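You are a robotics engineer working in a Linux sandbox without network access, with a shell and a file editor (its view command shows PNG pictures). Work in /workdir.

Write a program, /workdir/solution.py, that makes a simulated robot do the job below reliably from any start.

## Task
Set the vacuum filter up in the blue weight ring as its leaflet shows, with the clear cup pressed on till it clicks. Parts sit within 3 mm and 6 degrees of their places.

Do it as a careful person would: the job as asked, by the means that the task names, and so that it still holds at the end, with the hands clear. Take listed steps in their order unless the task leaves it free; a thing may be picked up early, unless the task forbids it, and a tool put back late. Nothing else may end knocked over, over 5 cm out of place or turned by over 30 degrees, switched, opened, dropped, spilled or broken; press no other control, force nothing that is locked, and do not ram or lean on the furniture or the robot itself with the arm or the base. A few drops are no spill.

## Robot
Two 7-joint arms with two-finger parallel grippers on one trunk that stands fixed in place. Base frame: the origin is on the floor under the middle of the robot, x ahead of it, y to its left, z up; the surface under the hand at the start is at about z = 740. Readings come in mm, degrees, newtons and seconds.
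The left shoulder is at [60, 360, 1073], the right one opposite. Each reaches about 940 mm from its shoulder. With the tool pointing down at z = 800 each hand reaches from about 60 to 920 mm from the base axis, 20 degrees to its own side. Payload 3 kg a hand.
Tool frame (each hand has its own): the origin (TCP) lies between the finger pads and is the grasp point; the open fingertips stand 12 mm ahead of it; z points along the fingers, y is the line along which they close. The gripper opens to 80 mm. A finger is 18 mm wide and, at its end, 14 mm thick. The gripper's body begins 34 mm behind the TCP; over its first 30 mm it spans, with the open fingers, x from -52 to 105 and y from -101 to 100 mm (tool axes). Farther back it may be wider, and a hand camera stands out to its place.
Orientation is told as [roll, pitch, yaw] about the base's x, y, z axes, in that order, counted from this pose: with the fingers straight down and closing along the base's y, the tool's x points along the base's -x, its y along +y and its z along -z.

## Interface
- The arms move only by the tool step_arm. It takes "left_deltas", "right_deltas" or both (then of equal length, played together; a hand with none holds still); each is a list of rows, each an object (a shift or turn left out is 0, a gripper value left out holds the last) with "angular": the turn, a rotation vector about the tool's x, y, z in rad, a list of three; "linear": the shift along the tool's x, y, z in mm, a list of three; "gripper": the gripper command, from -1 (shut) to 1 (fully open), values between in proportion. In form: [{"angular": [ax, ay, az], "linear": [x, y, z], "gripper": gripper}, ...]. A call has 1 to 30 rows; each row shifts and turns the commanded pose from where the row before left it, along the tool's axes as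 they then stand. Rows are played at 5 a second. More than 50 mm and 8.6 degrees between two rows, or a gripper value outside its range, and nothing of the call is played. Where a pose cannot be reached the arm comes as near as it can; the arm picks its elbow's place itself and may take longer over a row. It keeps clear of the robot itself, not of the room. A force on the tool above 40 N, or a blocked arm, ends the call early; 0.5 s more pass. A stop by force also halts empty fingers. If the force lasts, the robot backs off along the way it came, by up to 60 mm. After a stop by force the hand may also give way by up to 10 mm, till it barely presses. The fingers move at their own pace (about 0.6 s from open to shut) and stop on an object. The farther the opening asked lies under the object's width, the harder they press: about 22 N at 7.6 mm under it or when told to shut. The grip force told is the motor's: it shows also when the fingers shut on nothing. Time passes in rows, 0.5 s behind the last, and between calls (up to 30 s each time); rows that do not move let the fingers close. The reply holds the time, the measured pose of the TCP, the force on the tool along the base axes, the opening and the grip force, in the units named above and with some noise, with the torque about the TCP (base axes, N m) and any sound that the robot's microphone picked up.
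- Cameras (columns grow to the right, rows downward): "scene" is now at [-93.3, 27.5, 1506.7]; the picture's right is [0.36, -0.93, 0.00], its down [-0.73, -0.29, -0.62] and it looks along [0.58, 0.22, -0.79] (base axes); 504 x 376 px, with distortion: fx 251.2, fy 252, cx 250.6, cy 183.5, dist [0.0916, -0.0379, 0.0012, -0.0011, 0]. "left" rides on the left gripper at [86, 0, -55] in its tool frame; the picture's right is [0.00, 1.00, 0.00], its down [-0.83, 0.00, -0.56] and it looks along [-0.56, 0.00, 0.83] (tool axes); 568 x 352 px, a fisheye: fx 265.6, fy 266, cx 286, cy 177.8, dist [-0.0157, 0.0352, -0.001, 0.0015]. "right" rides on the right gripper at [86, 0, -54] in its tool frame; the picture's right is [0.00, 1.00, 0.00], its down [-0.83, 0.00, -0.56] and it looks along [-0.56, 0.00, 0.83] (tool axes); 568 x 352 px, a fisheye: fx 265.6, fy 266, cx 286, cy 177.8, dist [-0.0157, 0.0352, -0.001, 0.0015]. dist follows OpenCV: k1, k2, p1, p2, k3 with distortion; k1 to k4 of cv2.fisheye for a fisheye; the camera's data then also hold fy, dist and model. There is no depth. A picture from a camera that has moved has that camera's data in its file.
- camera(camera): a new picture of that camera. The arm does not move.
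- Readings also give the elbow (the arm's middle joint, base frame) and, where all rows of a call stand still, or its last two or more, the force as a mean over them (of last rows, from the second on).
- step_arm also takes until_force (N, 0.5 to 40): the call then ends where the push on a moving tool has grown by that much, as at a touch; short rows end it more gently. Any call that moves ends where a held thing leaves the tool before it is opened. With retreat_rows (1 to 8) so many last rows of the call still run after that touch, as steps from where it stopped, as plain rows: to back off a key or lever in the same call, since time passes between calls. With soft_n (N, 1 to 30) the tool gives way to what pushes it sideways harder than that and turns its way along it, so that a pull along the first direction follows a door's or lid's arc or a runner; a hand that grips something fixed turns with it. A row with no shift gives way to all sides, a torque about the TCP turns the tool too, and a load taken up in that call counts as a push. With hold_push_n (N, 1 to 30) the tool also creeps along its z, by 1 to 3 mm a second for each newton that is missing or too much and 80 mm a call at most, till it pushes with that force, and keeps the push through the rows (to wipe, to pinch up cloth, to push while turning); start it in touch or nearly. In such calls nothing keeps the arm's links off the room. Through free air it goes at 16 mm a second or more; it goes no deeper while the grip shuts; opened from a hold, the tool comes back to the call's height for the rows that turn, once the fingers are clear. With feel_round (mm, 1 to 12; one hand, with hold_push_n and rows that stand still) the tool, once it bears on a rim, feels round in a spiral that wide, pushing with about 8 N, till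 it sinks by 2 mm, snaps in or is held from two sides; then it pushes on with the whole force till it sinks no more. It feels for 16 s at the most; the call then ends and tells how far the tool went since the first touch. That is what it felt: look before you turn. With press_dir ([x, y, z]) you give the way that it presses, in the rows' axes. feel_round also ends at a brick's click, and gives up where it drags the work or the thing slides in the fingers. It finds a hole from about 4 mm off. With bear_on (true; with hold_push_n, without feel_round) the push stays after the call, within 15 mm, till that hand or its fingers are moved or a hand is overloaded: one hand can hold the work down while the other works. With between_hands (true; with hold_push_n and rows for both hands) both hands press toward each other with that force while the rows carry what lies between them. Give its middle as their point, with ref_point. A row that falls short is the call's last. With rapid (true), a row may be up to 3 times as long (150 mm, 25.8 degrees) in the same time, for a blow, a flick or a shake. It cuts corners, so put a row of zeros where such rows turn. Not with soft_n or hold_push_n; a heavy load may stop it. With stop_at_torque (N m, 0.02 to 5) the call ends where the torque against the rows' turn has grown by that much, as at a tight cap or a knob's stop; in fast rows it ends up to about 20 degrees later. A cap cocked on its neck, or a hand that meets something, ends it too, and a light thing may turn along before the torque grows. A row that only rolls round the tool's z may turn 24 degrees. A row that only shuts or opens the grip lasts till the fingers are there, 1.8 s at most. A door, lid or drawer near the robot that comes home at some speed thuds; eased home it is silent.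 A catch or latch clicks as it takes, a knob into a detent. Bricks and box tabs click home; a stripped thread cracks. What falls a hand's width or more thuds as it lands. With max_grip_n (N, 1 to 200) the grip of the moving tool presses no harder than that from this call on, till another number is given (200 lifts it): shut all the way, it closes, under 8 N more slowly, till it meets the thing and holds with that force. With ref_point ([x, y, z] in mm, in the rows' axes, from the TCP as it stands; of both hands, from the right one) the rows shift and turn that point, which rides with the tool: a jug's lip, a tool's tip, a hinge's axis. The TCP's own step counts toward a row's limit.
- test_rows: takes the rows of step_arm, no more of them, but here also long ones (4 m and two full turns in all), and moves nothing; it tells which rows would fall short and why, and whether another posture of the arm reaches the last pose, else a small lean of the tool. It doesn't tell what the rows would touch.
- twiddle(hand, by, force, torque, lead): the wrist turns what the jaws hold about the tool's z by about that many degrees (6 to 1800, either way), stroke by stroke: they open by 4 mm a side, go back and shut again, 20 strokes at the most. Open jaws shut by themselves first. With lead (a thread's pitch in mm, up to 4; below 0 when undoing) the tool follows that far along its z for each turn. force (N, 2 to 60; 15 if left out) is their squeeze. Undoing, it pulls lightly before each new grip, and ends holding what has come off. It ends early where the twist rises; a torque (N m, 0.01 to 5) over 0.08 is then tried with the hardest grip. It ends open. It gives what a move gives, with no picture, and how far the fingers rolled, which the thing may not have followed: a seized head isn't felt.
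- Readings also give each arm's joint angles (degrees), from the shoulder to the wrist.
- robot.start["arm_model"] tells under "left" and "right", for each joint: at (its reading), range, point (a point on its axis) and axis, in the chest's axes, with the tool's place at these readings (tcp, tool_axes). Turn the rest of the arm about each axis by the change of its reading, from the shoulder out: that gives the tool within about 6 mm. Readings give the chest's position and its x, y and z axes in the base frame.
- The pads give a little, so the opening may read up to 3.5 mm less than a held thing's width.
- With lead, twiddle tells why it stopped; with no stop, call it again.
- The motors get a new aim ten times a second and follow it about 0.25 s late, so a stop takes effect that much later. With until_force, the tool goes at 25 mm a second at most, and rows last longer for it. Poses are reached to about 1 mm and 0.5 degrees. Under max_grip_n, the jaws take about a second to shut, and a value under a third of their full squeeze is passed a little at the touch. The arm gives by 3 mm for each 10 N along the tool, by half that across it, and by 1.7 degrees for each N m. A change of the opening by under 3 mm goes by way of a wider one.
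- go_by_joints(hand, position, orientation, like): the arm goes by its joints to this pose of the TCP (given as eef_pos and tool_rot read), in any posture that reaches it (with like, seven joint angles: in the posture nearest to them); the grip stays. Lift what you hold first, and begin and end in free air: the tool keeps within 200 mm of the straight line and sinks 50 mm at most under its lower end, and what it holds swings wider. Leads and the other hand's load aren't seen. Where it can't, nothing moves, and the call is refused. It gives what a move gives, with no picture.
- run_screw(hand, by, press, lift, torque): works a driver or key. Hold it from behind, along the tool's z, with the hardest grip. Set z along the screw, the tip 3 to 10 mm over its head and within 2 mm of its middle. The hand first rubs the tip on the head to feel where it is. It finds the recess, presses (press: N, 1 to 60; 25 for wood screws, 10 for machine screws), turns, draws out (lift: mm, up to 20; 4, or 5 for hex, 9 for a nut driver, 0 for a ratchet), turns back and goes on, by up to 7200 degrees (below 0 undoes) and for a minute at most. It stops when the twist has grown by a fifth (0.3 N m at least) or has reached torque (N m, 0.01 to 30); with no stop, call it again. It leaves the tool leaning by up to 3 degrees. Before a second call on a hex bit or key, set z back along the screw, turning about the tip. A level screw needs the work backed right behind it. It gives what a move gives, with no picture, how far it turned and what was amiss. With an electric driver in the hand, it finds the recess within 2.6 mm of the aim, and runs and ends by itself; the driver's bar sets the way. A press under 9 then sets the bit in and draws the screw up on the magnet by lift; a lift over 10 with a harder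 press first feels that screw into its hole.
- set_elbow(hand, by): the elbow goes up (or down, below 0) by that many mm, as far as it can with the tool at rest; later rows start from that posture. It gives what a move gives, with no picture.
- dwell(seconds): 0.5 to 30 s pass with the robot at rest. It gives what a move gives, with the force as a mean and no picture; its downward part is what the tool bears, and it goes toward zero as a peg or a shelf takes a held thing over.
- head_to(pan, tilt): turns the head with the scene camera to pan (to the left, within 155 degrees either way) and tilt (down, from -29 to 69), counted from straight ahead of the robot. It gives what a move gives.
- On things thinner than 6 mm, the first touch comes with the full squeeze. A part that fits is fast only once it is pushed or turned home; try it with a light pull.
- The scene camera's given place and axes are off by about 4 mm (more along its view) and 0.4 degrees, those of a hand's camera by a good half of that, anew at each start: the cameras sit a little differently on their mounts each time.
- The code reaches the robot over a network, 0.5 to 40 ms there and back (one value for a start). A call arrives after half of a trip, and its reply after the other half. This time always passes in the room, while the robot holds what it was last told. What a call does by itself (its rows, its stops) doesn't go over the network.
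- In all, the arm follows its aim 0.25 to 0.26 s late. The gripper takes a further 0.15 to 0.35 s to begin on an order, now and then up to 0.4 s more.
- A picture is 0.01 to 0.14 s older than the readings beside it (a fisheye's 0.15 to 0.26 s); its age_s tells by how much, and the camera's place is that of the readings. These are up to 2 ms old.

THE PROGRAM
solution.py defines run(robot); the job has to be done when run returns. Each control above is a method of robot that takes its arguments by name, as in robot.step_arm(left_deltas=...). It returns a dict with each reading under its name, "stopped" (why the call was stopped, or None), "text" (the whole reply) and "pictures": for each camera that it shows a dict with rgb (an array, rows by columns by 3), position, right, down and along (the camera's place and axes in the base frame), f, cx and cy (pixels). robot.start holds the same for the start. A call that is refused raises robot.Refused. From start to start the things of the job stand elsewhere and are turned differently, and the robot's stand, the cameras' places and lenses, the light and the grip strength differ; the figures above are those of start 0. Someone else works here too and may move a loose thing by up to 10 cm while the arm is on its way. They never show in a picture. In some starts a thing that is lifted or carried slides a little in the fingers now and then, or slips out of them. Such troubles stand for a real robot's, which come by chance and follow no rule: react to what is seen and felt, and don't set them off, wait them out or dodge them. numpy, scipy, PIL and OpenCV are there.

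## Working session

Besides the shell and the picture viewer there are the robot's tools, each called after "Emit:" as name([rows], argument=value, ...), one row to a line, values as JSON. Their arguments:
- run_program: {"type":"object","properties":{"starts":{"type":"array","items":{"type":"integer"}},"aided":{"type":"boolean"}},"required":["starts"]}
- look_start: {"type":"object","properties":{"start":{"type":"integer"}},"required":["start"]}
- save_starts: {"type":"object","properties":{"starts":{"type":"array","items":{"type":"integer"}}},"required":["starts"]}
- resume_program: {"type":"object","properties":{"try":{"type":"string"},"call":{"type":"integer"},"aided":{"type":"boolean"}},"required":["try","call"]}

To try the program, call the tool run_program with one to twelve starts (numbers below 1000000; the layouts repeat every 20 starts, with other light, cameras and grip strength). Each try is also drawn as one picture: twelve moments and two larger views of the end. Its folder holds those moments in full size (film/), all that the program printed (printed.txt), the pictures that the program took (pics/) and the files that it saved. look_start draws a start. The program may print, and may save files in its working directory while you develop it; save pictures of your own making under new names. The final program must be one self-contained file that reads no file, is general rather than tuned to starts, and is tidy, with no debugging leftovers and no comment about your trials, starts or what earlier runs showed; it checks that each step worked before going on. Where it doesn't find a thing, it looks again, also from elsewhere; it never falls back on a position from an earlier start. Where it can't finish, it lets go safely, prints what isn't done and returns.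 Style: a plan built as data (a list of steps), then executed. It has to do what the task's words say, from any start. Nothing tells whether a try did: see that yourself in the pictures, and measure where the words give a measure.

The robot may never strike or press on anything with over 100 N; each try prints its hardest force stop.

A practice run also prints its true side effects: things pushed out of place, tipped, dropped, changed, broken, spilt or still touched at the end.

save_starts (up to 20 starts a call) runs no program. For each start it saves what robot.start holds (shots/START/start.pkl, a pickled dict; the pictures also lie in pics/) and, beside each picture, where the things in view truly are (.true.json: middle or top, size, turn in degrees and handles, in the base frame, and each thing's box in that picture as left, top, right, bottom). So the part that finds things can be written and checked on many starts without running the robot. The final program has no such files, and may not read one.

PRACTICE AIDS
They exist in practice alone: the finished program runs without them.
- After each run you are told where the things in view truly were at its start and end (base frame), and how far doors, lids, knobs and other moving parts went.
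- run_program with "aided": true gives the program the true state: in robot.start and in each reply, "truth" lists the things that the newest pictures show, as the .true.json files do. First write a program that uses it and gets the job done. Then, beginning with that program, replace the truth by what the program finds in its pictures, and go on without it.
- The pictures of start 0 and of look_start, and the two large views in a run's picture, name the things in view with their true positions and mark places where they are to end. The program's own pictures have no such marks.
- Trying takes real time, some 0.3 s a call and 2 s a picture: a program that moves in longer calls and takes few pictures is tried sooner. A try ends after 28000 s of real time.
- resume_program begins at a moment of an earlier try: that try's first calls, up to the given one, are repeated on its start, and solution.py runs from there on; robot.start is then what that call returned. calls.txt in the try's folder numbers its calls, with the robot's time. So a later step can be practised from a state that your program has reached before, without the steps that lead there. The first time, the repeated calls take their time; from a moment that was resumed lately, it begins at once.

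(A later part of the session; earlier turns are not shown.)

View /workdir/runs/002_start1/pics/000_scene.png

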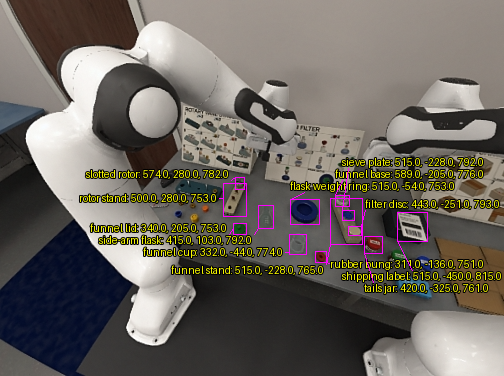

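```bash
cd /workdir; mkdir -p dev out; cat > dev/tab.py <<'E'
import json,pickle,glob
names=['flask weight ring','side-arm flask','rubber bung','funnel base','sieve plate','filter disc','funnel lid','funnel cup','funnel stand']
for s in range(20):
    T={}
    for c in ['scene','left','right']:
        for t in json.load(open(f'shots/{s}/pics/000_{c}.true.json'))['things']:
            T.setdefault(t['name'],t)
    d=pickle.load(open(f'shots/{s}/start.pkl','rb'))
    print('==',s,d['left_eef_pos'],d['right_eef_pos'],d['head pan, tilt'],d['chest position'],d['pictures']['scene']['rgb'].shape,d['pictures']['right']['rgb'].shape, d['pictures']['right']['f'])
    for n in names:
        t=T.get(n)
        print('   ',n,t and (t['centre'],t['size'],t['yaw'],t['tilt'],t['foot_top_z']))
    print('    other:',[(n,t['centre']) for n,t in T.items() if n not in names])
E
python3 dev/tab.py
```

```text
== 0 [419.2, 433.4, 1046.5] [485.2, 3.1, 1063.5] [21.3, 51.9] [0.0, 0.2, 1073.1] (376, 504, 3) (352, 568, 3) 265.6
    flask weight ring ([508.0, 156.0, 753.0], [120.0, 120.0, 26.0], -25.0, 0, [740.0, 766.0])
    side-arm flask ([679.0, 49.0, 792.0], [71.0, 66.0, 104.0], -92.0, 0, [740.0, 844.0])
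    rubber bung ([430.0, 353.0, 751.0], [36.0, 36.0, 23.0], -78.0, 0, [740.0, 763.0])
    funnel base ([625.0, -52.0, 776.0], [59.0, 59.0, 60.0], -91.0, 0, [746.0, 806.0])
    sieve plate ([547.0, -50.0, 792.0], [44.0, 44.0, 4.0], -91.0, 0, [790.0, 794.0])
    filter disc ([472.0, -48.0, 793.0], [44.0, 44.0, 6.0], -91.0, 0, [790.0, 796.0])
    funnel lid ([366.0, 199.0, 753.0], [54.0, 54.0, 27.0], 107.0, 0, [740.0, 767.0])
    funnel cup ([653.0, 155.0, 774.0], [60.0, 60.0, 68.0], 59.0, 0, [740.0, 808.0])
    funnel stand ([547.0, -50.0, 765.0], [52.0, 210.0, 50.0], -91.0, 0, [740.0, 790.0])
    other: [('exhaust poppet', [526.0, 430.0, 757.0]), ('exhaust cap', [430.0, 560.0, 755.0]), ('pump vane', [575.0, 430.0, 771.0]), ('drive coupling', [495.0, 540.0, 750.0]), ('rotor stand', [600.0, 430.0, 753.0]), ('brass thumb nut', [495.0, 605.0, 748.0])]
== 1 [563.8, 134.8, 992.9] [497.5, -272.9, 1057.7] [16.4, 46.2] [0.0, -0.0, 1073.1] (376, 504, 3) (352, 568, 3) 265.6
    flask weight ring ([515.0, -54.0, 753.0], [120.0, 120.0, 26.0], 176.0, 0, [740.0, 766.0])
    side-arm flask ([415.0, 103.0, 792.0], [71.0, 66.0, 104.0], -68.0, 0, [740.0, 844.0])
    rubber bung ([311.0, -136.0, 751.0], [36.0, 36.0, 23.0], 44.0, 0, [740.0, 763.0])
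    funnel base ([589.0, -205.0, 776.0], [59.0, 59.0, 60.0], -73.0, 0, [746.0, 806.0])
    sieve plate ([515.0, -228.0, 792.0], [44.0, 44.0, 4.0], -73.0, 0, [790.0, 794.0])
    filter disc ([443.0, -251.0, 793.0], [44.0, 44.0, 6.0], -73.0, 0, [790.0, 796.0])
    funnel lid ([340.0, 205.0, 753.0], [54.0, 54.0, 27.0], 132.0, 0, [740.0, 767.0])
    funnel cup ([332.0, -44.0, 774.0], [60.0, 60.0, 68.0], -104.0, 0, [740.0, 808.0])
    funnel stand ([515.0, -228.0, 765.0], [52.0, 210.0, 50.0], -73.0, 0, [740.0, 790.0])
    other: [('slotted rotor', [574.0, 280.0, 782.0]), ('pump vane', [522.0, 280.0, 771.0]), ('rotor stand', [500.0, 280.0, 753.0]), ('shipping label', [515.0, -450.0, 815.0]), ('exhaust poppet', [426.0, 280.0, 757.0]), ('tails jar', [420.0, -325.0, 761.0])]
== 2 [561.8, 187.9, 1008.3] [595.6, -173.2, 1091.3] [-2.7, 52.8] [0.2, 0.1, 1072.9] (376, 504, 3) (352, 568, 3) 265.6
    flask weight ring ([513.0, 44.0, 753.0], [120.0, 120.0, 26.0], 161.0, 0, [740.0, 766.0])
    side-arm flask ([653.0, 115.0, 792.0], [71.0, 66.0, 104.0], 119.0, 0, [740.0, 844.0])
    rubber bung ([446.0, 236.0, 751.0], [36.0, 36.0, 23.0], 96.0, 0, [740.0, 763.0])
    funnel base ([620.0, -134.0, 776.0], [59.0, 59.0, 60.0], -89.0, 0, [746.0, 806.0])
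    sieve plate ([542.0, -135.0, 792.0], [44.0, 44.0, 4.0], -89.0, 0, [790.0, 794.0])
    filter disc ([467.0, -136.0, 793.0], [44.0, 44.0, 6.0], -89.0, 0, [790.0, 796.0])
    funnel lid ([388.0, -143.0, 753.0], [54.0, 54.0, 27.0], 91.0, 0, [740.0, 767.0])
    funnel cup ([339.0, 29.0, 774.0], [60.0, 60.0, 68.0], 29.0, 0, [740.0, 808.0])
    funnel stand ([542.0, -135.0, 765.0], [52.0, 210.0, 50.0], -89.0, 0, [740.0, 790.0])
    other: [('pump vane', [572.0, 330.0, 771.0]), ('slotted rotor', [624.0, 330.0, 782.0]), ('rotor stand', [550.0, 330.0, 753.0]), ('exhaust poppet', [476.0, 330.0, 757.0]), ('shipping label', [565.0, -400.0, 815.0]), ('vacuum filter leaflet', [829.0, 18.0, 873.0])]
== 3 [515.7, 208.6, 1074.8] [450.8, -305.1, 992.2] [3.8, 56.3] [0.1, 0.1, 1073.1] (376, 504, 3) (352, 568, 3) 265.6
    flask weight ring ([542.0, -41.0, 753.0], [120.0, 120.0, 26.0], -71.0, 0, [740.0, 766.0])
    side-arm flask ([427.0, 104.0, 792.0], [71.0, 66.0, 104.0], 29.0, 0, [740.0, 844.0])
    rubber bung ([421.0, -87.0, 751.0], [36.0, 36.0, 23.0], -22.0, 0, [740.0, 763.0])
    funnel base ([592.0, -214.0, 776.0], [59.0, 59.0, 60.0], -98.0, 0, [746.0, 806.0])
    sieve plate ([515.0, -203.0, 792.0], [44.0, 44.0, 4.0], -98.0, 0, [790.0, 794.0])
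    filter disc ([441.0, -193.0, 793.0], [44.0, 44.0, 6.0], -98.0, 0, [790.0, 796.0])
    funnel lid ([320.0, 135.0, 753.0], [54.0, 54.0, 27.0], -162.0, 0, [740.0, 767.0])
    funnel cup ([318.0, -93.0, 774.0], [60.0, 60.0, 68.0], 64.0, 0, [740.0, 808.0])
    funnel stand ([515.0, -203.0, 765.0], [52.0, 210.0, 50.0], -98.0, 0, [740.0, 790.0])
    other: [('tails jar', [420.0, -325.0, 761.0]), ('shipping label', [515.0, -450.0, 815.0]), ('main jar', [390.0, -405.0, 761.0]), ('label feeder', [541.0, -450.0, 777.0]), ('heads jar', [390.0, -485.0, 761.0]), ('pump vane', [522.0, 280.0, 771.0]), ('cold pack', [305.0, -440.0, 751.0])]
== 4 [568.4, 209.5, 1072.9] [502.9, -185.3, 1026.1] [4.8, 54.5] [0.0, -0.0, 1073.0] (376, 504, 3) (352, 568, 3) 265.6
    flask weight ring ([316.0, 45.0, 753.0], [120.0, 120.0, 26.0], -24.0, 0, [740.0, 766.0])
    side-arm flask ([486.0, 38.0, 792.0], [71.0, 66.0, 104.0], 51.0, 0, [740.0, 844.0])
    rubber bung ([286.0, -118.0, 751.0], [36.0, 36.0, 23.0], -86.0, 0, [740.0, 763.0])
    funnel base ([585.0, -111.0, 776.0], [59.0, 59.0, 60.0], -84.0, 0, [746.0, 806.0])
    sieve plate ([508.0, -119.0, 792.0], [44.0, 44.0, 4.0], -84.0, 0, [790.0, 794.0])
    filter disc ([433.0, -128.0, 793.0], [44.0, 44.0, 6.0], -84.0, 0, [790.0, 796.0])
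    funnel lid ([360.0, 211.0, 753.0], [54.0, 54.0, 27.0], 94.0, 0, [740.0, 767.0])
    funnel cup ([619.0, 93.0, 774.0], [60.0, 60.0, 68.0], 44.0, 0, [740.0, 808.0])
    funnel stand ([508.0, -119.0, 765.0], [52.0, 210.0, 50.0], -84.0, 0, [740.0, 790.0])
    other: [('tails jar', [420.0, -275.0, 761.0]), ('shipping label', [515.0, -400.0, 815.0]), ('slotted rotor', [574.0, 330.0, 782.0]), ('pump vane', [522.0, 330.0, 771.0]), ('label feeder', [541.0, -400.0, 777.0]), ('main jar', [390.0, -355.0, 761.0])]
== 5 [613.0, 132.9, 1062.1] [463.1, -310.5, 1006.6] [0.2, 54.0] [0.0, -0.0, 1072.8] (376, 504, 3) (352, 568, 3) 265.6
    flask weight ring ([434.0, -119.0, 753.0], [120.0, 120.0, 26.0], 11.0, 0, [740.0, 766.0])
    side-arm flask ([576.0, -68.0, 792.0], [71.0, 66.0, 104.0], 144.0, 0, [740.0, 844.0])
    rubber bung ([287.0, -148.0, 751.0], [36.0, 36.0, 23.0], 5.0, 0, [740.0, 763.0])
    funnel base ([592.0, -287.0, 776.0], [59.0, 59.0, 60.0], -99.0, 0, [746.0, 806.0])
    sieve plate ([515.0, -275.0, 792.0], [44.0, 44.0, 4.0], -99.0, 0, [790.0, 794.0])
    filter disc ([441.0, -263.0, 793.0], [44.0, 44.0, 6.0], -99.0, 0, [790.0, 796.0])
    funnel lid ([311.0, 207.0, 753.0], [54.0, 54.0, 27.0], -125.0, 0, [740.0, 767.0])
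    funnel cup ([393.0, 68.0, 774.0], [60.0, 60.0, 68.0], -92.0, 0, [740.0, 808.0])
    funnel stand ([515.0, -275.0, 765.0], [52.0, 210.0, 50.0], -99.0, 0, [740.0, 790.0])
    other: [('tails jar', [420.0, -375.0, 761.0]), ('shipping label', [515.0, -500.0, 815.0]), ('main jar', [390.0, -455.0, 761.0]), ('slotted rotor', [574.0, 230.0, 782.0]), ('label feeder', [541.0, -500.0, 777.0]), ('pump vane', [522.0, 230.0, 771.0]), ('vacuum filter leaflet', [758.0, -45.0, 873.0])]
== 6 [619.6, 122.7, 1045.7] [502.8, -294.4, 992.8] [-4.5, 46.7] [0.0, 0.0, 1072.9] (376, 504, 3) (352, 568, 3) 265.6
    flask weight ring ([615.0, -116.0, 753.0], [120.0, 120.0, 26.0], -98.0, 0, [740.0, 766.0])
    side-arm flask ([491.0, -196.0, 792.0], [71.0, 66.0, 104.0], 82.0, 0, [740.0, 844.0])
    rubber bung ([735.0, -180.0, 751.0], [36.0, 36.0, 23.0], 161.0, 0, [740.0, 763.0])
    funnel base ([753.0, -293.0, 776.0], [59.0, 59.0, 60.0], -96.0, 0, [746.0, 806.0])
    sieve plate ([676.0, -284.0, 792.0], [44.0, 44.0, 4.0], -96.0, 0, [790.0, 794.0])
    filter disc ([601.0, -275.0, 793.0], [44.0, 44.0, 6.0], -96.0, 0, [790.0, 796.0])
    funnel lid ([533.0, 54.0, 753.0], [54.0, 54.0, 27.0], -136.0, 0, [740.0, 767.0])
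    funnel cup ([747.0, -18.0, 774.0], [60.0, 60.0, 68.0], -97.0, 0, [740.0, 808.0])
    funnel stand ([676.0, -284.0, 765.0], [52.0, 210.0, 50.0], -96.0, 0, [740.0, 790.0])
    other: [('tails jar', [570.0, -375.0, 761.0]), ('main jar', [540.0, -455.0, 761.0]), ('pump vane', [625.0, 230.0, 771.0]), ('exhaust poppet', [576.0, 230.0, 757.0]), ('slotted rotor', [724.0, 230.0, 782.0]), ('cold pack', [455.0, -490.0, 751.0])]
== 7 [552.5, 354.8, 996.0] [497.4, -153.7, 1018.3] [1.2, 47.6] [0.1, 0.0, 1073.1] (376, 504, 3) (352, 568, 3) 265.6
    flask weight ring ([609.0, 42.0, 753.0], [120.0, 120.0, 26.0], -10.0, 0, [740.0, 766.0])
    side-arm flask ([744.0, 168.0, 792.0], [71.0, 66.0, 104.0], 81.0, 0, [740.0, 844.0])
    rubber bung ([483.0, 148.0, 751.0], [36.0, 36.0, 23.0], 13.0, 0, [740.0, 763.0])
    funnel base ([635.0, -128.0, 776.0], [59.0, 59.0, 60.0], -92.0, 0, [746.0, 806.0])
    sieve plate ([557.0, -126.0, 792.0], [44.0, 44.0, 4.0], -92.0, 0, [790.0, 794.0])
    filter disc ([482.0, -123.0, 793.0], [44.0, 44.0, 6.0], -92.0, 0, [790.0, 796.0])
    funnel lid ([539.0, 278.0, 753.0], [54.0, 54.0, 27.0], 12.0, 0, [740.0, 767.0])
    funnel cup ([594.0, 174.0, 774.0], [60.0, 60.0, 68.0], -34.0, 0, [740.0, 808.0])
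    funnel stand ([557.0, -126.0, 765.0], [52.0, 210.0, 50.0], -92.0, 0, [740.0, 790.0])
    other: [('pump vane', [625.0, 380.0, 771.0]), ('exhaust poppet', [576.0, 380.0, 757.0]), ('rotor stand', [650.0, 380.0, 753.0]), ('tails jar', [570.0, -225.0, 761.0]), ('drive coupling', [545.0, 490.0, 750.0]), ('slotted rotor', [724.0, 380.0, 782.0])]
== 8 [405.1, 67.3, 1088.5] [447.0, -312.1, 1074.5] [-7.3, 49.2] [0.1, 0.1, 1072.9] (376, 504, 3) (352, 568, 3) 265.6
    flask weight ring ([489.0, -50.0, 753.0], [120.0, 120.0, 26.0], 165.0, 0, [740.0, 766.0])
    side-arm flask ([662.0, 4.0, 792.0], [71.0, 66.0, 104.0], -168.0, 0, [740.0, 844.0])
    rubber bung ([731.0, -183.0, 751.0], [36.0, 36.0, 23.0], -4.0, 0, [740.0, 763.0])
    funnel base ([661.0, -251.0, 776.0], [59.0, 59.0, 60.0], -103.0, 0, [746.0, 806.0])
    sieve plate ([585.0, -233.0, 792.0], [44.0, 44.0, 4.0], -103.0, 0, [790.0, 794.0])
    filter disc ([512.0, -216.0, 793.0], [44.0, 44.0, 6.0], -103.0, 0, [790.0, 796.0])
    funnel lid ([512.0, 112.0, 753.0], [54.0, 54.0, 27.0], -44.0, 0, [740.0, 767.0])
    funnel cup ([613.0, 139.0, 774.0], [60.0, 60.0, 68.0], 76.0, 0, [740.0, 808.0])
    funnel stand ([585.0, -233.0, 765.0], [52.0, 210.0, 50.0], -103.0, 0, [740.0, 790.0])
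    other: [('tails jar', [570.0, -325.0, 761.0]), ('main jar', [540.0, -405.0, 761.0]), ('cold pack', [455.0, -440.0, 751.0]), ('shipping label', [665.0, -450.0, 815.0]), ('heads jar', [540.0, -485.0, 761.0]), ('label feeder', [691.0, -450.0, 777.0]), ('exhaust poppet', [576.0, 280.0, 757.0])]
== 9 [467.0, 311.5, 1051.7] [548.8, -103.1, 1070.2] [2.4, 48.7] [0.0, -0.1, 1073.1] (376, 504, 3) (352, 568, 3) 265.6
    flask weight ring ([570.0, 90.0, 753.0], [120.0, 120.0, 26.0], -101.0, 0, [740.0, 766.0])
    side-arm flask ([731.0, 106.0, 792.0], [71.0, 66.0, 104.0], -130.0, 0, [740.0, 844.0])
    rubber bung ([384.0, 271.0, 751.0], [36.0, 36.0, 23.0], 166.0, 0, [740.0, 763.0])
    funnel base ([591.0, -61.0, 776.0], [59.0, 59.0, 60.0], -61.0, 0, [746.0, 806.0])
    sieve plate ([523.0, -98.0, 792.0], [44.0, 44.0, 4.0], -61.0, 0, [790.0, 794.0])
    filter disc ([457.0, -134.0, 793.0], [44.0, 44.0, 6.0], -61.0, 0, [790.0, 796.0])
    funnel lid ([474.0, 259.0, 753.0], [54.0, 54.0, 27.0], 150.0, 0, [740.0, 767.0])
    funnel cup ([441.0, 146.0, 774.0], [60.0, 60.0, 68.0], -54.0, 0, [740.0, 808.0])
    funnel stand ([523.0, -98.0, 765.0], [52.0, 210.0, 50.0], -61.0, 0, [740.0, 790.0])
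    other: [('exhaust poppet', [526.0, 380.0, 757.0]), ('pump vane', [575.0, 380.0, 771.0]), ('tails jar', [520.0, -225.0, 761.0]), ('rotor stand', [600.0, 380.0, 753.0]), ('drive coupling', [495.0, 490.0, 750.0]), ('slotted rotor', [674.0, 380.0, 782.0])]
== 10 [587.7, 133.7, 1065.4] [519.9, -274.3, 1055.9] [4.3, 53.5] [-0.1, -0.0, 1073.1] (376, 504, 3) (352, 568, 3) 265.6
    flask weight ring ([570.0, -49.0, 753.0], [120.0, 120.0, 26.0], 89.0, 0, [740.0, 766.0])
    side-arm flask ([476.0, 161.0, 792.0], [71.0, 66.0, 104.0], -50.0, 0, [740.0, 844.0])
    rubber bung ([367.0, 144.0, 751.0], [36.0, 36.0, 23.0], -139.0, 0, [740.0, 763.0])
    funnel base ([538.0, -215.0, 776.0], [59.0, 59.0, 60.0], -105.0, 0, [746.0, 806.0])
    sieve plate ([462.0, -196.0, 792.0], [44.0, 44.0, 4.0], -105.0, 0, [790.0, 794.0])
    filter disc ([390.0, -176.0, 793.0], [44.0, 44.0, 6.0], -105.0, 0, [790.0, 796.0])
    funnel lid ([360.0, -37.0, 753.0], [54.0, 54.0, 27.0], -128.0, 0, [740.0, 767.0])
    funnel cup ([320.0, 246.0, 774.0], [60.0, 60.0, 68.0], -95.0, 0, [740.0, 808.0])
    funnel stand ([462.0, -196.0, 765.0], [52.0, 210.0, 50.0], -105.0, 0, [740.0, 790.0])
    other: [('shipping label', [515.0, -450.0, 815.0]), ('tails jar', [420.0, -325.0, 761.0]), ('slotted rotor', [574.0, 280.0, 782.0]), ('label feeder', [541.0, -450.0, 777.0]), ('pump vane', [522.0, 280.0, 771.0]), ('main jar', [390.0, -405.0, 761.0])]
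== 11 [606.6, 348.3, 1090.9] [606.2, -105.7, 1069.7] [1.7, 53.4] [-0.1, 0.1, 1073.1] (376, 504, 3) (352, 568, 3) 265.6
    flask weight ring ([408.0, 112.0, 753.0], [120.0, 120.0, 26.0], -57.0, 0, [740.0, 766.0])
    side-arm flask ([375.0, -57.0, 792.0], [71.0, 66.0, 104.0], -52.0, 0, [740.0, 844.0])
    rubber bung ([402.0, 264.0, 751.0], [36.0, 36.0, 23.0], -93.0, 0, [740.0, 763.0])
    funnel base ([532.0, -175.0, 776.0], [59.0, 59.0, 60.0], -80.0, 0, [746.0, 806.0])
    sieve plate ([456.0, -188.0, 792.0], [44.0, 44.0, 4.0], -80.0, 0, [790.0, 794.0])
    filter disc ([382.0, -201.0, 793.0], [44.0, 44.0, 6.0], -80.0, 0, [790.0, 796.0])
    funnel lid ([569.0, 127.0, 753.0], [54.0, 54.0, 27.0], -116.0, 0, [740.0, 767.0])
    funnel cup ([552.0, -79.0, 774.0], [60.0, 60.0, 68.0], 45.0, 0, [740.0, 808.0])
    funnel stand ([456.0, -188.0, 765.0], [52.0, 210.0, 50.0], -80.0, 0, [740.0, 790.0])
    other: [('vacuum filter leaflet', [767.0, 7.0, 873.0]), ('slotted rotor', [574.0, 330.0, 782.0]), ('pump vane', [522.0, 330.0, 771.0]), ('rotor stand', [500.0, 330.0, 753.0]), ('rotary vane stage leaflet', [778.0, 520.0, 873.0]), ('exhaust poppet', [426.0, 330.0, 757.0])]
== 12 [651.6, 243.3, 1015.3] [549.3, -305.0, 1000.0] [9.4, 53.0] [0.1, 0.0, 1072.9] (376, 504, 3) (352, 568, 3) 265.6
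    flask weight ring ([522.0, 8.0, 753.0], [120.0, 120.0, 26.0], 6.0, 0, [740.0, 766.0])
    side-arm flask ([579.0, 244.0, 792.0], [71.0, 66.0, 104.0], 79.0, 0, [740.0, 844.0])
    rubber bung ([364.0, 50.0, 751.0], [36.0, 36.0, 23.0], -91.0, 0, [740.0, 763.0])
    funnel base ([612.0, -135.0, 776.0], [59.0, 59.0, 60.0], -87.0, 0, [746.0, 806.0])
    sieve plate ([534.0, -139.0, 792.0], [44.0, 44.0, 4.0], -87.0, 0, [790.0, 794.0])
    filter disc ([459.0, -143.0, 793.0], [44.0, 44.0, 6.0], -87.0, 0, [790.0, 796.0])
    funnel lid ([355.0, -22.0, 753.0], [54.0, 54.0, 27.0], -147.0, 0, [740.0, 767.0])
    funnel cup ([429.0, 146.0, 774.0], [60.0, 60.0, 68.0], 94.0, 0, [740.0, 808.0])
    funnel stand ([534.0, -139.0, 765.0], [52.0, 210.0, 50.0], -87.0, 0, [740.0, 790.0])
    other: [('shipping label', [565.0, -400.0, 815.0]), ('label feeder', [591.0, -400.0, 777.0]), ('tails jar', [470.0, -275.0, 761.0]), ('slotted rotor', [624.0, 330.0, 782.0]), ('main jar', [440.0, -355.0, 761.0]), ('pump vane', [572.0, 330.0, 771.0])]
== 13 [611.2, 146.0, 989.9] [494.1, -324.0, 997.5] [-2.7, 50.2] [-0.0, -0.1, 1073.0] (376, 504, 3) (352, 568, 3) 265.6
    flask weight ring ([455.0, -70.0, 753.0], [120.0, 120.0, 26.0], 12.0, 0, [740.0, 766.0])
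    side-arm flask ([632.0, 77.0, 792.0], [71.0, 66.0, 104.0], 152.0, 0, [740.0, 844.0])
    rubber bung ([445.0, 158.0, 751.0], [36.0, 36.0, 23.0], 124.0, 0, [740.0, 763.0])
    funnel base ([530.0, -224.0, 776.0], [59.0, 59.0, 60.0], -68.0, 0, [746.0, 806.0])
    sieve plate ([458.0, -253.0, 792.0], [44.0, 44.0, 4.0], -68.0, 0, [790.0, 794.0])
    filter disc ([388.0, -281.0, 793.0], [44.0, 44.0, 6.0], -68.0, 0, [790.0, 796.0])
    funnel lid ([612.0, -89.0, 753.0], [54.0, 54.0, 27.0], -106.0, 0, [740.0, 767.0])
    funnel cup ([658.0, -188.0, 774.0], [60.0, 60.0, 68.0], -53.0, 0, [740.0, 808.0])
    funnel stand ([458.0, -253.0, 765.0], [52.0, 210.0, 50.0], -68.0, 0, [740.0, 790.0])
    other: [('slotted rotor', [624.0, 230.0, 782.0]), ('pump vane', [572.0, 230.0, 771.0]), ('tails jar', [470.0, -375.0, 761.0]), ('rotor stand', [550.0, 230.0, 753.0]), ('shipping label', [565.0, -500.0, 815.0]), ('main jar', [440.0, -455.0, 761.0])]
== 14 [525.8, 117.5, 1010.7] [474.2, -356.4, 991.3] [-2.2, 53.9] [0.0, -0.2, 1073.1] (376, 504, 3) (352, 568, 3) 265.6
    flask weight ring ([401.0, -110.0, 753.0], [120.0, 120.0, 26.0], -115.0, 0, [740.0, 766.0])
    side-arm flask ([469.0, 46.0, 792.0], [71.0, 66.0, 104.0], 129.0, 0, [740.0, 844.0])
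    rubber bung ([571.0, -143.0, 751.0], [36.0, 36.0, 23.0], -53.0, 0, [740.0, 763.0])
    funnel base ([473.0, -267.0, 776.0], [59.0, 59.0, 60.0], -81.0, 0, [746.0, 806.0])
    sieve plate ([396.0, -278.0, 792.0], [44.0, 44.0, 4.0], -81.0, 0, [790.0, 794.0])
    filter disc ([322.0, -289.0, 793.0], [44.0, 44.0, 6.0], -81.0, 0, [790.0, 796.0])
    funnel lid ([648.0, 132.0, 753.0], [54.0, 54.0, 27.0], 49.0, 0, [740.0, 767.0])
    funnel cup ([329.0, 52.0, 774.0], [60.0, 60.0, 68.0], -17.0, 0, [740.0, 808.0])
    funnel stand ([396.0, -278.0, 765.0], [52.0, 210.0, 50.0], -81.0, 0, [740.0, 790.0])
    other: [('shipping label', [515.0, -500.0, 815.0]), ('tails jar', [420.0, -375.0, 761.0]), ('pump vane', [522.0, 230.0, 771.0]), ('main jar', [390.0, -455.0, 761.0]), ('slotted rotor', [574.0, 230.0, 782.0]), ('label feeder', [541.0, -500.0, 777.0])]
== 15 [616.3, 223.1, 1031.1] [593.7, -220.1, 990.0] [9.8, 53.6] [0.1, -0.0, 1073.2] (376, 504, 3) (352, 568, 3) 265.6
    flask weight ring ([372.0, 24.0, 753.0], [120.0, 120.0, 26.0], 88.0, 0, [740.0, 766.0])
    side-arm flask ([537.0, 244.0, 792.0], [71.0, 66.0, 104.0], -87.0, 0, [740.0, 844.0])
    rubber bung ([607.0, -58.0, 751.0], [36.0, 36.0, 23.0], -176.0, 0, [740.0, 763.0])
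    funnel base ([510.0, -132.0, 776.0], [59.0, 59.0, 60.0], -91.0, 0, [746.0, 806.0])
    sieve plate ([432.0, -130.0, 792.0], [44.0, 44.0, 4.0], -91.0, 0, [790.0, 794.0])
    filter disc ([357.0, -129.0, 793.0], [44.0, 44.0, 6.0], -91.0, 0, [790.0, 796.0])
    funnel lid ([399.0, 145.0, 753.0], [54.0, 54.0, 27.0], 48.0, 0, [740.0, 767.0])
    funnel cup ([524.0, 36.0, 774.0], [60.0, 60.0, 68.0], -22.0, 0, [740.0, 808.0])
    funnel stand ([432.0, -130.0, 765.0], [52.0, 210.0, 50.0], -91.0, 0, [740.0, 790.0])
    other: [('shipping label', [515.0, -350.0, 815.0]), ('label feeder', [541.0, -350.0, 777.0]), ('tails jar', [420.0, -225.0, 761.0]), ('vacuum filter leaflet', [787.0, 100.0, 873.0]), ('slotted rotor', [574.0, 380.0, 782.0]), ('pump vane', [522.0, 380.0, 771.0]), ('main jar', [390.0, -305.0, 761.0])]
== 16 [538.2, 193.8, 988.0] [544.2, -186.7, 1043.5] [2.5, 54.8] [0.1, 0.0, 1073.0] (376, 504, 3) (352, 568, 3) 265.6
    flask weight ring ([490.0, -22.0, 753.0], [120.0, 120.0, 26.0], 172.0, 0, [740.0, 766.0])
    side-arm flask ([542.0, 134.0, 792.0], [71.0, 66.0, 104.0], 24.0, 0, [740.0, 844.0])
    rubber bung ([429.0, 179.0, 751.0], [36.0, 36.0, 23.0], 55.0, 0, [740.0, 763.0])
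    funnel base ([447.0, -208.0, 776.0], [59.0, 59.0, 60.0], -84.0, 0, [746.0, 806.0])
    sieve plate ([370.0, -217.0, 792.0], [44.0, 44.0, 4.0], -84.0, 0, [790.0, 794.0])
    filter disc ([295.0, -225.0, 793.0], [44.0, 44.0, 6.0], -84.0, 0, [790.0, 796.0])
    funnel lid ([374.0, 98.0, 753.0], [54.0, 54.0, 27.0], -149.0, 0, [740.0, 767.0])
    funnel cup ([312.0, -58.0, 774.0], [60.0, 60.0, 68.0], -150.0, 0, [740.0, 808.0])
    funnel stand ([370.0, -217.0, 765.0], [52.0, 210.0, 50.0], -84.0, 0, [740.0, 790.0])
    other: [('pump vane', [522.0, 280.0, 771.0]), ('slotted rotor', [574.0, 280.0, 782.0]), ('rotor stand', [500.0, 280.0, 753.0]), ('exhaust poppet', [426.0, 280.0, 757.0]), ('vacuum filter leaflet', [725.0, 22.0, 873.0]), ('tails jar', [420.0, -325.0, 761.0])]
== 17 [519.4, 256.8, 1036.8] [601.1, -248.2, 1078.6] [2.8, 53.8] [0.0, -0.1, 1073.1] (376, 504, 3) (352, 568, 3) 265.6
    flask weight ring ([433.0, 89.0, 753.0], [120.0, 120.0, 26.0], -173.0, 0, [740.0, 766.0])
    side-arm flask ([579.0, 52.0, 792.0], [71.0, 66.0, 104.0], -61.0, 0, [740.0, 844.0])
    rubber bung ([600.0, 172.0, 751.0], [36.0, 36.0, 23.0], 132.0, 0, [740.0, 763.0])
    funnel base ([527.0, -232.0, 776.0], [59.0, 59.0, 60.0], -111.0, 0, [746.0, 806.0])
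    sieve plate ([454.0, -204.0, 792.0], [44.0, 44.0, 4.0], -111.0, 0, [790.0, 794.0])
    filter disc ([384.0, -177.0, 793.0], [44.0, 44.0, 6.0], -111.0, 0, [790.0, 796.0])
    funnel lid ([307.0, 30.0, 753.0], [54.0, 54.0, 27.0], 175.0, 0, [740.0, 767.0])
    funnel cup ([369.0, -56.0, 774.0], [60.0, 60.0, 68.0], -104.0, 0, [740.0, 808.0])
    funnel stand ([454.0, -204.0, 765.0], [52.0, 210.0, 50.0], -111.0, 0, [740.0, 790.0])
    other: [('pump vane', [522.0, 280.0, 771.0]), ('slotted rotor', [574.0, 280.0, 782.0]), ('rotor stand', [500.0, 280.0, 753.0]), ('exhaust poppet', [426.0, 280.0, 757.0]), ('drive coupling', [395.0, 390.0, 750.0]), ('shipping label', [515.0, -450.0, 815.0])]
== 18 [461.8, 391.4, 1012.6] [482.2, -53.2, 994.7] [13.7, 46.7] [0.0, -0.0, 1073.1] (376, 504, 3) (352, 568, 3) 265.6
    flask weight ring ([699.0, 90.0, 753.0], [120.0, 120.0, 26.0], -107.0, 0, [740.0, 766.0])
    side-arm flask ([702.0, 303.0, 792.0], [71.0, 66.0, 104.0], 68.0, 0, [740.0, 844.0])
    rubber bung ([535.0, 183.0, 751.0], [36.0, 36.0, 23.0], 102.0, 0, [740.0, 763.0])
    funnel base ([656.0, -53.0, 776.0], [59.0, 59.0, 60.0], -86.0, 0, [746.0, 806.0])
    sieve plate ([578.0, -58.0, 792.0], [44.0, 44.0, 4.0], -86.0, 0, [790.0, 794.0])
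    filter disc ([503.0, -63.0, 793.0], [44.0, 44.0, 6.0], -86.0, 0, [790.0, 796.0])
    funnel lid ([470.0, 316.0, 753.0], [54.0, 54.0, 27.0], -3.0, 0, [740.0, 767.0])
    funnel cup ([509.0, 41.0, 774.0], [60.0, 60.0, 68.0], 149.0, 0, [740.0, 808.0])
    funnel stand ([578.0, -58.0, 765.0], [52.0, 210.0, 50.0], -86.0, 0, [740.0, 790.0])
    other: [('tails jar', [570.0, -175.0, 761.0]), ('exhaust poppet', [576.0, 430.0, 757.0]), ('pump vane', [625.0, 430.0, 771.0]), ('exhaust cap', [480.0, 560.0, 755.0]), ('drive coupling', [545.0, 540.0, 750.0]), ('main jar', [540.0, -255.0, 761.0])]
== 19 [513.9, 454.7, 1016.7] [650.8, -172.9, 1010.5] [3.5, 54.8] [-0.0, -0.1, 1073.0] (376, 504, 3) (352, 568, 3) 265.6
    flask weight ring ([442.0, 99.0, 753.0], [120.0, 120.0, 26.0], 92.0, 0, [740.0, 766.0])
    side-arm flask ([538.0, 269.0, 792.0], [71.0, 66.0, 104.0], 102.0, 0, [740.0, 844.0])
    rubber bung ([382.0, 235.0, 751.0], [36.0, 36.0, 23.0], -15.0, 0, [740.0, 763.0])
    funnel base ([550.0, -135.0, 776.0], [59.0, 59.0, 60.0], -108.0, 0, [746.0, 806.0])
    sieve plate ([475.0, -111.0, 792.0], [44.0, 44.0, 4.0], -108.0, 0, [790.0, 794.0])
    filter disc ([404.0, -88.0, 793.0], [44.0, 44.0, 6.0], -108.0, 0, [790.0, 796.0])
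    funnel lid ([301.0, 177.0, 753.0], [54.0, 54.0, 27.0], 56.0, 0, [740.0, 767.0])
    funnel cup ([578.0, 137.0, 774.0], [60.0, 60.0, 68.0], 137.0, 0, [740.0, 808.0])
    funnel stand None
    other: [('pump vane', [522.0, 380.0, 771.0]), ('slotted rotor', [574.0, 380.0, 782.0]), ('rotor stand', [500.0, 380.0, 753.0]), ('exhaust poppet', [426.0, 380.0, 757.0]), ('pump block', [490.0, 570.0, 775.0]), ('vacuum filter leaflet', [792.0, 6.0, 873.0]), ('drive coupling', [395.0, 490.0, 750.0])]
```

```bash
cd /workdir; cat > dev/mont.py <<'E'
import pickle,cv2,numpy as np
for k in range(5):
    rows=[]
    for s in range(4*k,4*k+4):
        d=pickle.load(open(f'shots/{s}/start.pkl','rb'))
        r=[]
        for c in ['scene','right','left']:
            im=d['pictures'][c]['rgb']
            o=np.zeros((376,im.shape[1],3),np.uint8); o[:im.shape[0]]=im
            r.append(o)
        rows.append(np.hstack(r))
    cv2.imwrite(f'out/m{k}.png',np.vstack(rows)[:,:,::-1])
E
python3 dev/mont.py
```

```text
(no output)
```

View /workdir/out/m0.png

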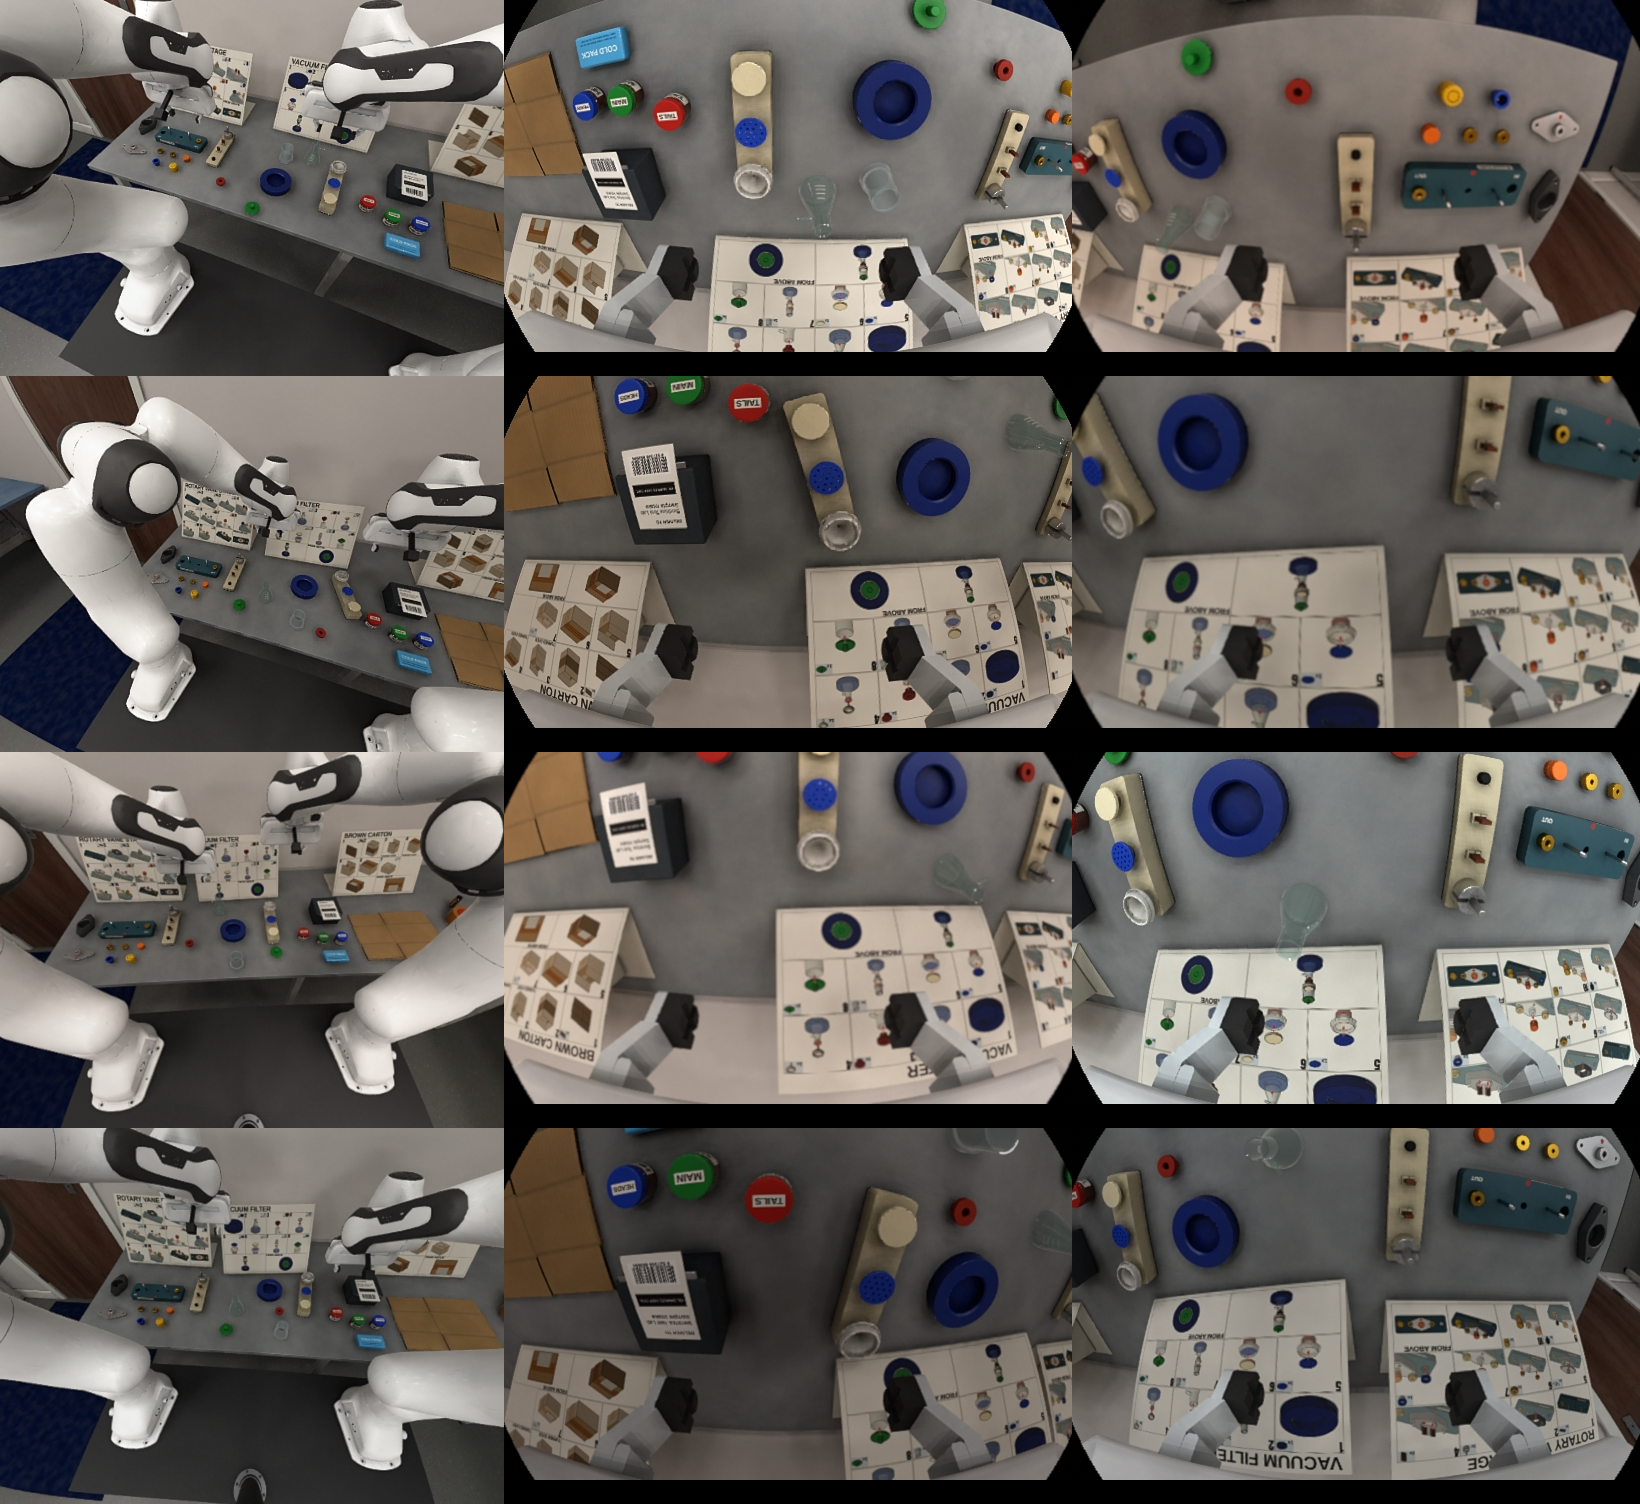

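```bash
cd /workdir; cat > dev/lib0.py <<'E'
import numpy as np, cv2, pickle, time
from scipy.spatial.transform import Rotation as Rot
DOWN=np.diag([-1.,1.,-1.])
def rpy(r,p,y): return Rot.from_euler('xyz',[r,p,y],degrees=True).as_matrix()@DOWN
class Arm:
    def __init__(s,robot,hand,st):
        s.robot=robot; s.hand=hand; s.st=st
    @property
    def r(s): return s.st['r']
    @property
    def pos(s): return np.array(s.r[s.hand+'_eef_pos'])
    @property
    def R(s): return rpy(*s.r[s.hand+'_tool_rot'])
    @property
    def force(s): return np.array(s.r[s.hand+'_ft_force'])
    @property
    def gap(s): return s.r[s.hand+'_finger_gap']
    def rows(s,rows,**kw):
        r=s.robot.step_arm(**{s.hand+'_deltas':rows},**kw); s.st['r']=r
        return r
    def plan(s,pos,R=None,step=45,ang=8,grip=None):
        p0,R0=s.pos,s.R
        R=R0 if R is None else R
        d=np.array(pos,float)-p0
        rv=Rot.from_matrix(R0.T@R).as_rotvec()
        n=max(1,int(np.ceil(max(np.linalg.norm(d)/step,np.degrees(np.linalg.norm(rv))/ang))))
        rows=[]
        for i in range(n):
            Ri=R0@Rot.from_rotvec(rv*i/n).as_matrix()
            row={'linear':(Ri.T@d/n).tolist(),'angular':(rv/n).tolist()}
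            if grip is not None: row['gripper']=grip
            rows.append(row)
        return rows
    def move(s,pos,R=None,step=45,ang=8,grip=None,**kw):
        rows=s.plan(pos,R,step,ang,grip)
        for i in range(0,len(rows),30):
            r=s.rows(rows[i:i+30],**kw)
            if r['stopped']: break
        return r
    def show(s,tag=''):
        r=s.r;h=s.hand
        print(tag,'t',r['time_s'],'pos',r[h+'_eef_pos'],'rot',r[h+'_tool_rot'],'F',r[h+'_ft_force'],'T',r[h+'_wrist_torque'],'gap',r[h+'_finger_gap'],r[h+'_grip_force'],'J',r[h+'_joint angles'],'stop',r['stopped'],{k:v for k,v in r.items() if 'sound' in k or 'heard' in k})
    def pic(s):
        return s.robot.camera(camera=s.hand)['pictures'][s.hand]
def truth(r):
    t=r['truth']
    if isinstance(t,dict): t=t.get('things',t)
    return t
E
cat > dev/e1.py <<'E'
def run(robot):
    st={'r':robot.start}
    print(robot.start.keys()); print(robot.start['truth'])
    L=Arm(robot,'left',st); R=Arm(robot,'right',st)
    L.move([400,520,1080]); L.show('L')
    print(st['r'].keys()); print(st['r']['text']); print(st['r']['pictures'].keys())
    for p,pitch in [([600,110,1000],-40),([640,110,1000],-55),([680,40,1000],-55),([680,180,1000],-55),([700,40,1060],-55),([700,180,1060],-55),([690,40,940],-45),([690,180,940],-45)]:
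        R.move(p,rpy(0,pitch,0)); R.show(str(p)); R.pic()
    R.move([500,100,1100],rpy(0,0,0)); R.show()
    robot.camera(camera='scene')
E
cat dev/lib0.py dev/e1.py > solution.py
```

```text
(no output)
```

Emit:
run_program(starts=[0], aided=true)

```text
start 0: the program ran to its end; ended at 15 s after 19 calls; force stops 0; side effects: none; picture: runs/003_start0/film.png
truly, at the start (base frame, mm): flask weight ring middle [508.0, 156.0, 753.0], turned -25.0 degrees; side-arm flask middle [679.0, 49.0, 792.0], turned -92.0 degrees; rubber bung middle [430.0, 353.0, 751.0], turned -78.0 degrees; funnel base middle [625.0, -52.0, 776.0], turned -91.0 degrees; sieve plate middle [547.0, -50.0, 792.0], turned -91.0 degrees; filter disc middle [472.0, -48.0, 793.0], turned -91.0 degrees; funnel lid middle [366.0, 199.0, 753.0], turned 107.0 degrees; funnel cup middle [653.0, 155.0, 774.0], turned 59.0 degrees; exhaust poppet middle [526.0, 430.0, 757.0], turned -90.0 degrees; funnel stand middle [547.0, -50.0, 765.0], turned -91.0 degrees; exhaust cap middle [430.0, 560.0, 755.0], turned -90.0 degrees; pump vane middle [575.0, 430.0, 771.0], turned -90.0 degrees; drive coupling middle [495.0, 540.0, 750.0], turned -90.0 degrees; pump vane middle [622.0, 430.0, 771.0], turned -90.0 degrees; rotor stand middle [600.0, 430.0, 753.0], turned -90.0 degrees; brass thumb nut middle [495.0, 605.0, 748.0], turned -90.0 degrees
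truly, at the end (base frame, mm): flask weight ring middle [508.0, 156.0, 753.0], turned -25.0 degrees; side-arm flask middle [679.0, 49.0, 792.0], turned -92.0 degrees; rubber bung middle [430.0, 353.0, 751.0], turned -78.0 degrees; funnel base middle [625.0, -52.0, 776.0], turned -91.0 degrees; sieve plate middle [547.0, -50.0, 792.0], turned -91.0 degrees; filter disc middle [472.0, -48.0, 793.0], turned -91.0 degrees; funnel lid middle [366.0, 199.0, 753.0], turned 107.0 degrees; funnel cup middle [653.0, 155.0, 774.0], turned 59.0 degrees; exhaust cap middle [430.0, 560.0, 755.0], turned -90.0 degrees; drive coupling middle [495.0, 540.0, 750.0], turned -90.0 degrees; inlet strainer middle [430.0, 640.0, 752.0], turned -90.0 degrees; exhaust poppet middle [526.0, 430.0, 757.0], turned -90.0 degrees; brass thumb nut middle [495.0, 605.0, 748.0], turned -90.0 degrees; pump vane middle [575.0, 430.0, 771.0], turned -90.0 degrees; brass thumb nut middle [495.0, 665.0, 748.0], turned -90.0 degrees; funnel stand middle [547.0, -50.0, 765.0], turned -91.0 degrees
pan, tilt', 'truth', 'pictures'])
time_s: 1.2
left_eef_pos: [399.8, 518.9, 1081.1]
left_tool_rot: [-0.1, -0.1, 0.0]
left_ft_force: [0.2, -0.2, 0.4]
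left_wrist_torque: [0.0, -0.04, -0.02]
left_finger_gap: 80.0
left_grip_force: 0.1
left_joint angles: [-19.1, -31.4, -5.5, 147.8, -3.0, 63.5, -22.5]
left_elbow: [-33.2, 336.2, 1386.5]
right_eef_pos: [485.2, 3.1, 1063.5]
right_tool_rot: [0.0, 0.0, 0.1]
right_ft_force: [0.0, -0.3, 0.6]
right_wrist_torque: [0.02, -0.01, -0.01]
right_finger_gap: 80.1
right_grip_force: 0.1
right_joint angles: [36.0, 2.4, 4.6, 116.7, -0.2, 60.9, 40.6]
right_elbow: [134.7, -295.7, 1384.6]
left joints allow a turn about the tool's z of: [240.0, -200.0]
chest position: [0.0, 0.1, 1073.1]
chest axes: [[1.0, 0.0001, 0.0], [-0.0001, 1.0, 0.0001], [0.0, -0.0001, 1.0]]
head pan, tilt: [21.3, 51.9]
dict_keys([])
[600, 110, 1000] t 2.9 pos [600.5, 110.2, 1001.1] rot [-0.4, -40.0, 0.3] F [0.3, -0.7, 0.8] T [-0.03, 0.01, 0.01] gap 80.1 0.0 J [48.1, 23.9, -5.2, 104.6, -52.0, 31.8, 84.3] stop None {}
[640, 110, 1000] t 3.9 pos [641.0, 108.8, 999.2] rot [0.8, -55.1, -0.6] F [0.1, -0.2, -0.6] T [-0.01, 0.01, 0.03] gap 80.1 0.1 J [54.7, 28.9, -15.4, 100.4, -76.2, 28.2, 107.4] stop None {}
[680, 40, 1000] t 5.0 pos [678.9, 40.0, 999.9] rot [-0.5, -54.9, 0.2] F [0.1, 0.5, -0.3] T [-0.01, 0.01, -0.01] gap 80.1 0.1 J [49.9, 27.2, -18.6, 103.3, -80.6, 21.7, 107.4] stop None {}
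[680, 180, 1000] t 6.5 pos [679.6, 180.5, 999.3] rot [0.4, -54.9, -0.3] F [-0.3, 0.4, -0.6] T [-0.02, -0.01, 0.0] gap 80.1 0.0 J [51.8, 41.9, -10.0, 80.1, -64.7, 33.5, 95.3] stop None {}
[700, 40, 1060] t 7.9 pos [698.5, 40.9, 1062.0] rot [-0.3, -54.9, 0.2] F [-1.2, 0.0, -0.5] T [0.02, -0.04, -0.06] gap 80.1 0.0 J [46.0, 24.1, -14.9, 100.1, -70.6, 23.5, 93.9] stop None {}
[700, 180, 1060] t 9.4 pos [701.6, 179.5, 1060.1] rot [-0.3, -55.1, 0.1] F [-0.5, 0.4, -0.8] T [-0.01, -0.02, -0.02] gap 80.1 0.0 J [49.4, 40.6, -8.0, 74.6, -58.4, 36.8, 85.2] stop None {}
[690, 40, 940] t 11.1 pos [689.8, 40.5, 938.7] rot [0.5, -45.0, 0.0] F [0.7, 0.2, -0.5] T [-0.01, 0.01, -0.01] gap 80.1 0.1 J [42.9, 33.9, -12.6, 100.1, -65.4, 18.1, 93.1] stop None {}
[690, 180, 940] t 12.8 pos [689.8, 179.8, 939.9] rot [-0.3, -45.0, 0.0] F [0.2, 0.6, 1.1] T [0.0, -0.02, 0.02] gap 80.1 0.1 J [46.8, 48.5, -4.8, 74.7, -52.8, 34.0, 83.8] stop None {}
 t 14.6 pos [500.5, 100.0, 1099.6] rot [0.2, -0.5, 0.3] F [0.5, -0.2, -0.3] T [0.0, 0.01, -0.01] gap 80.1 0.1 J [29.8, 15.0, 18.6, 95.5, -5.3, 69.8, 49.3] stop None {}
```

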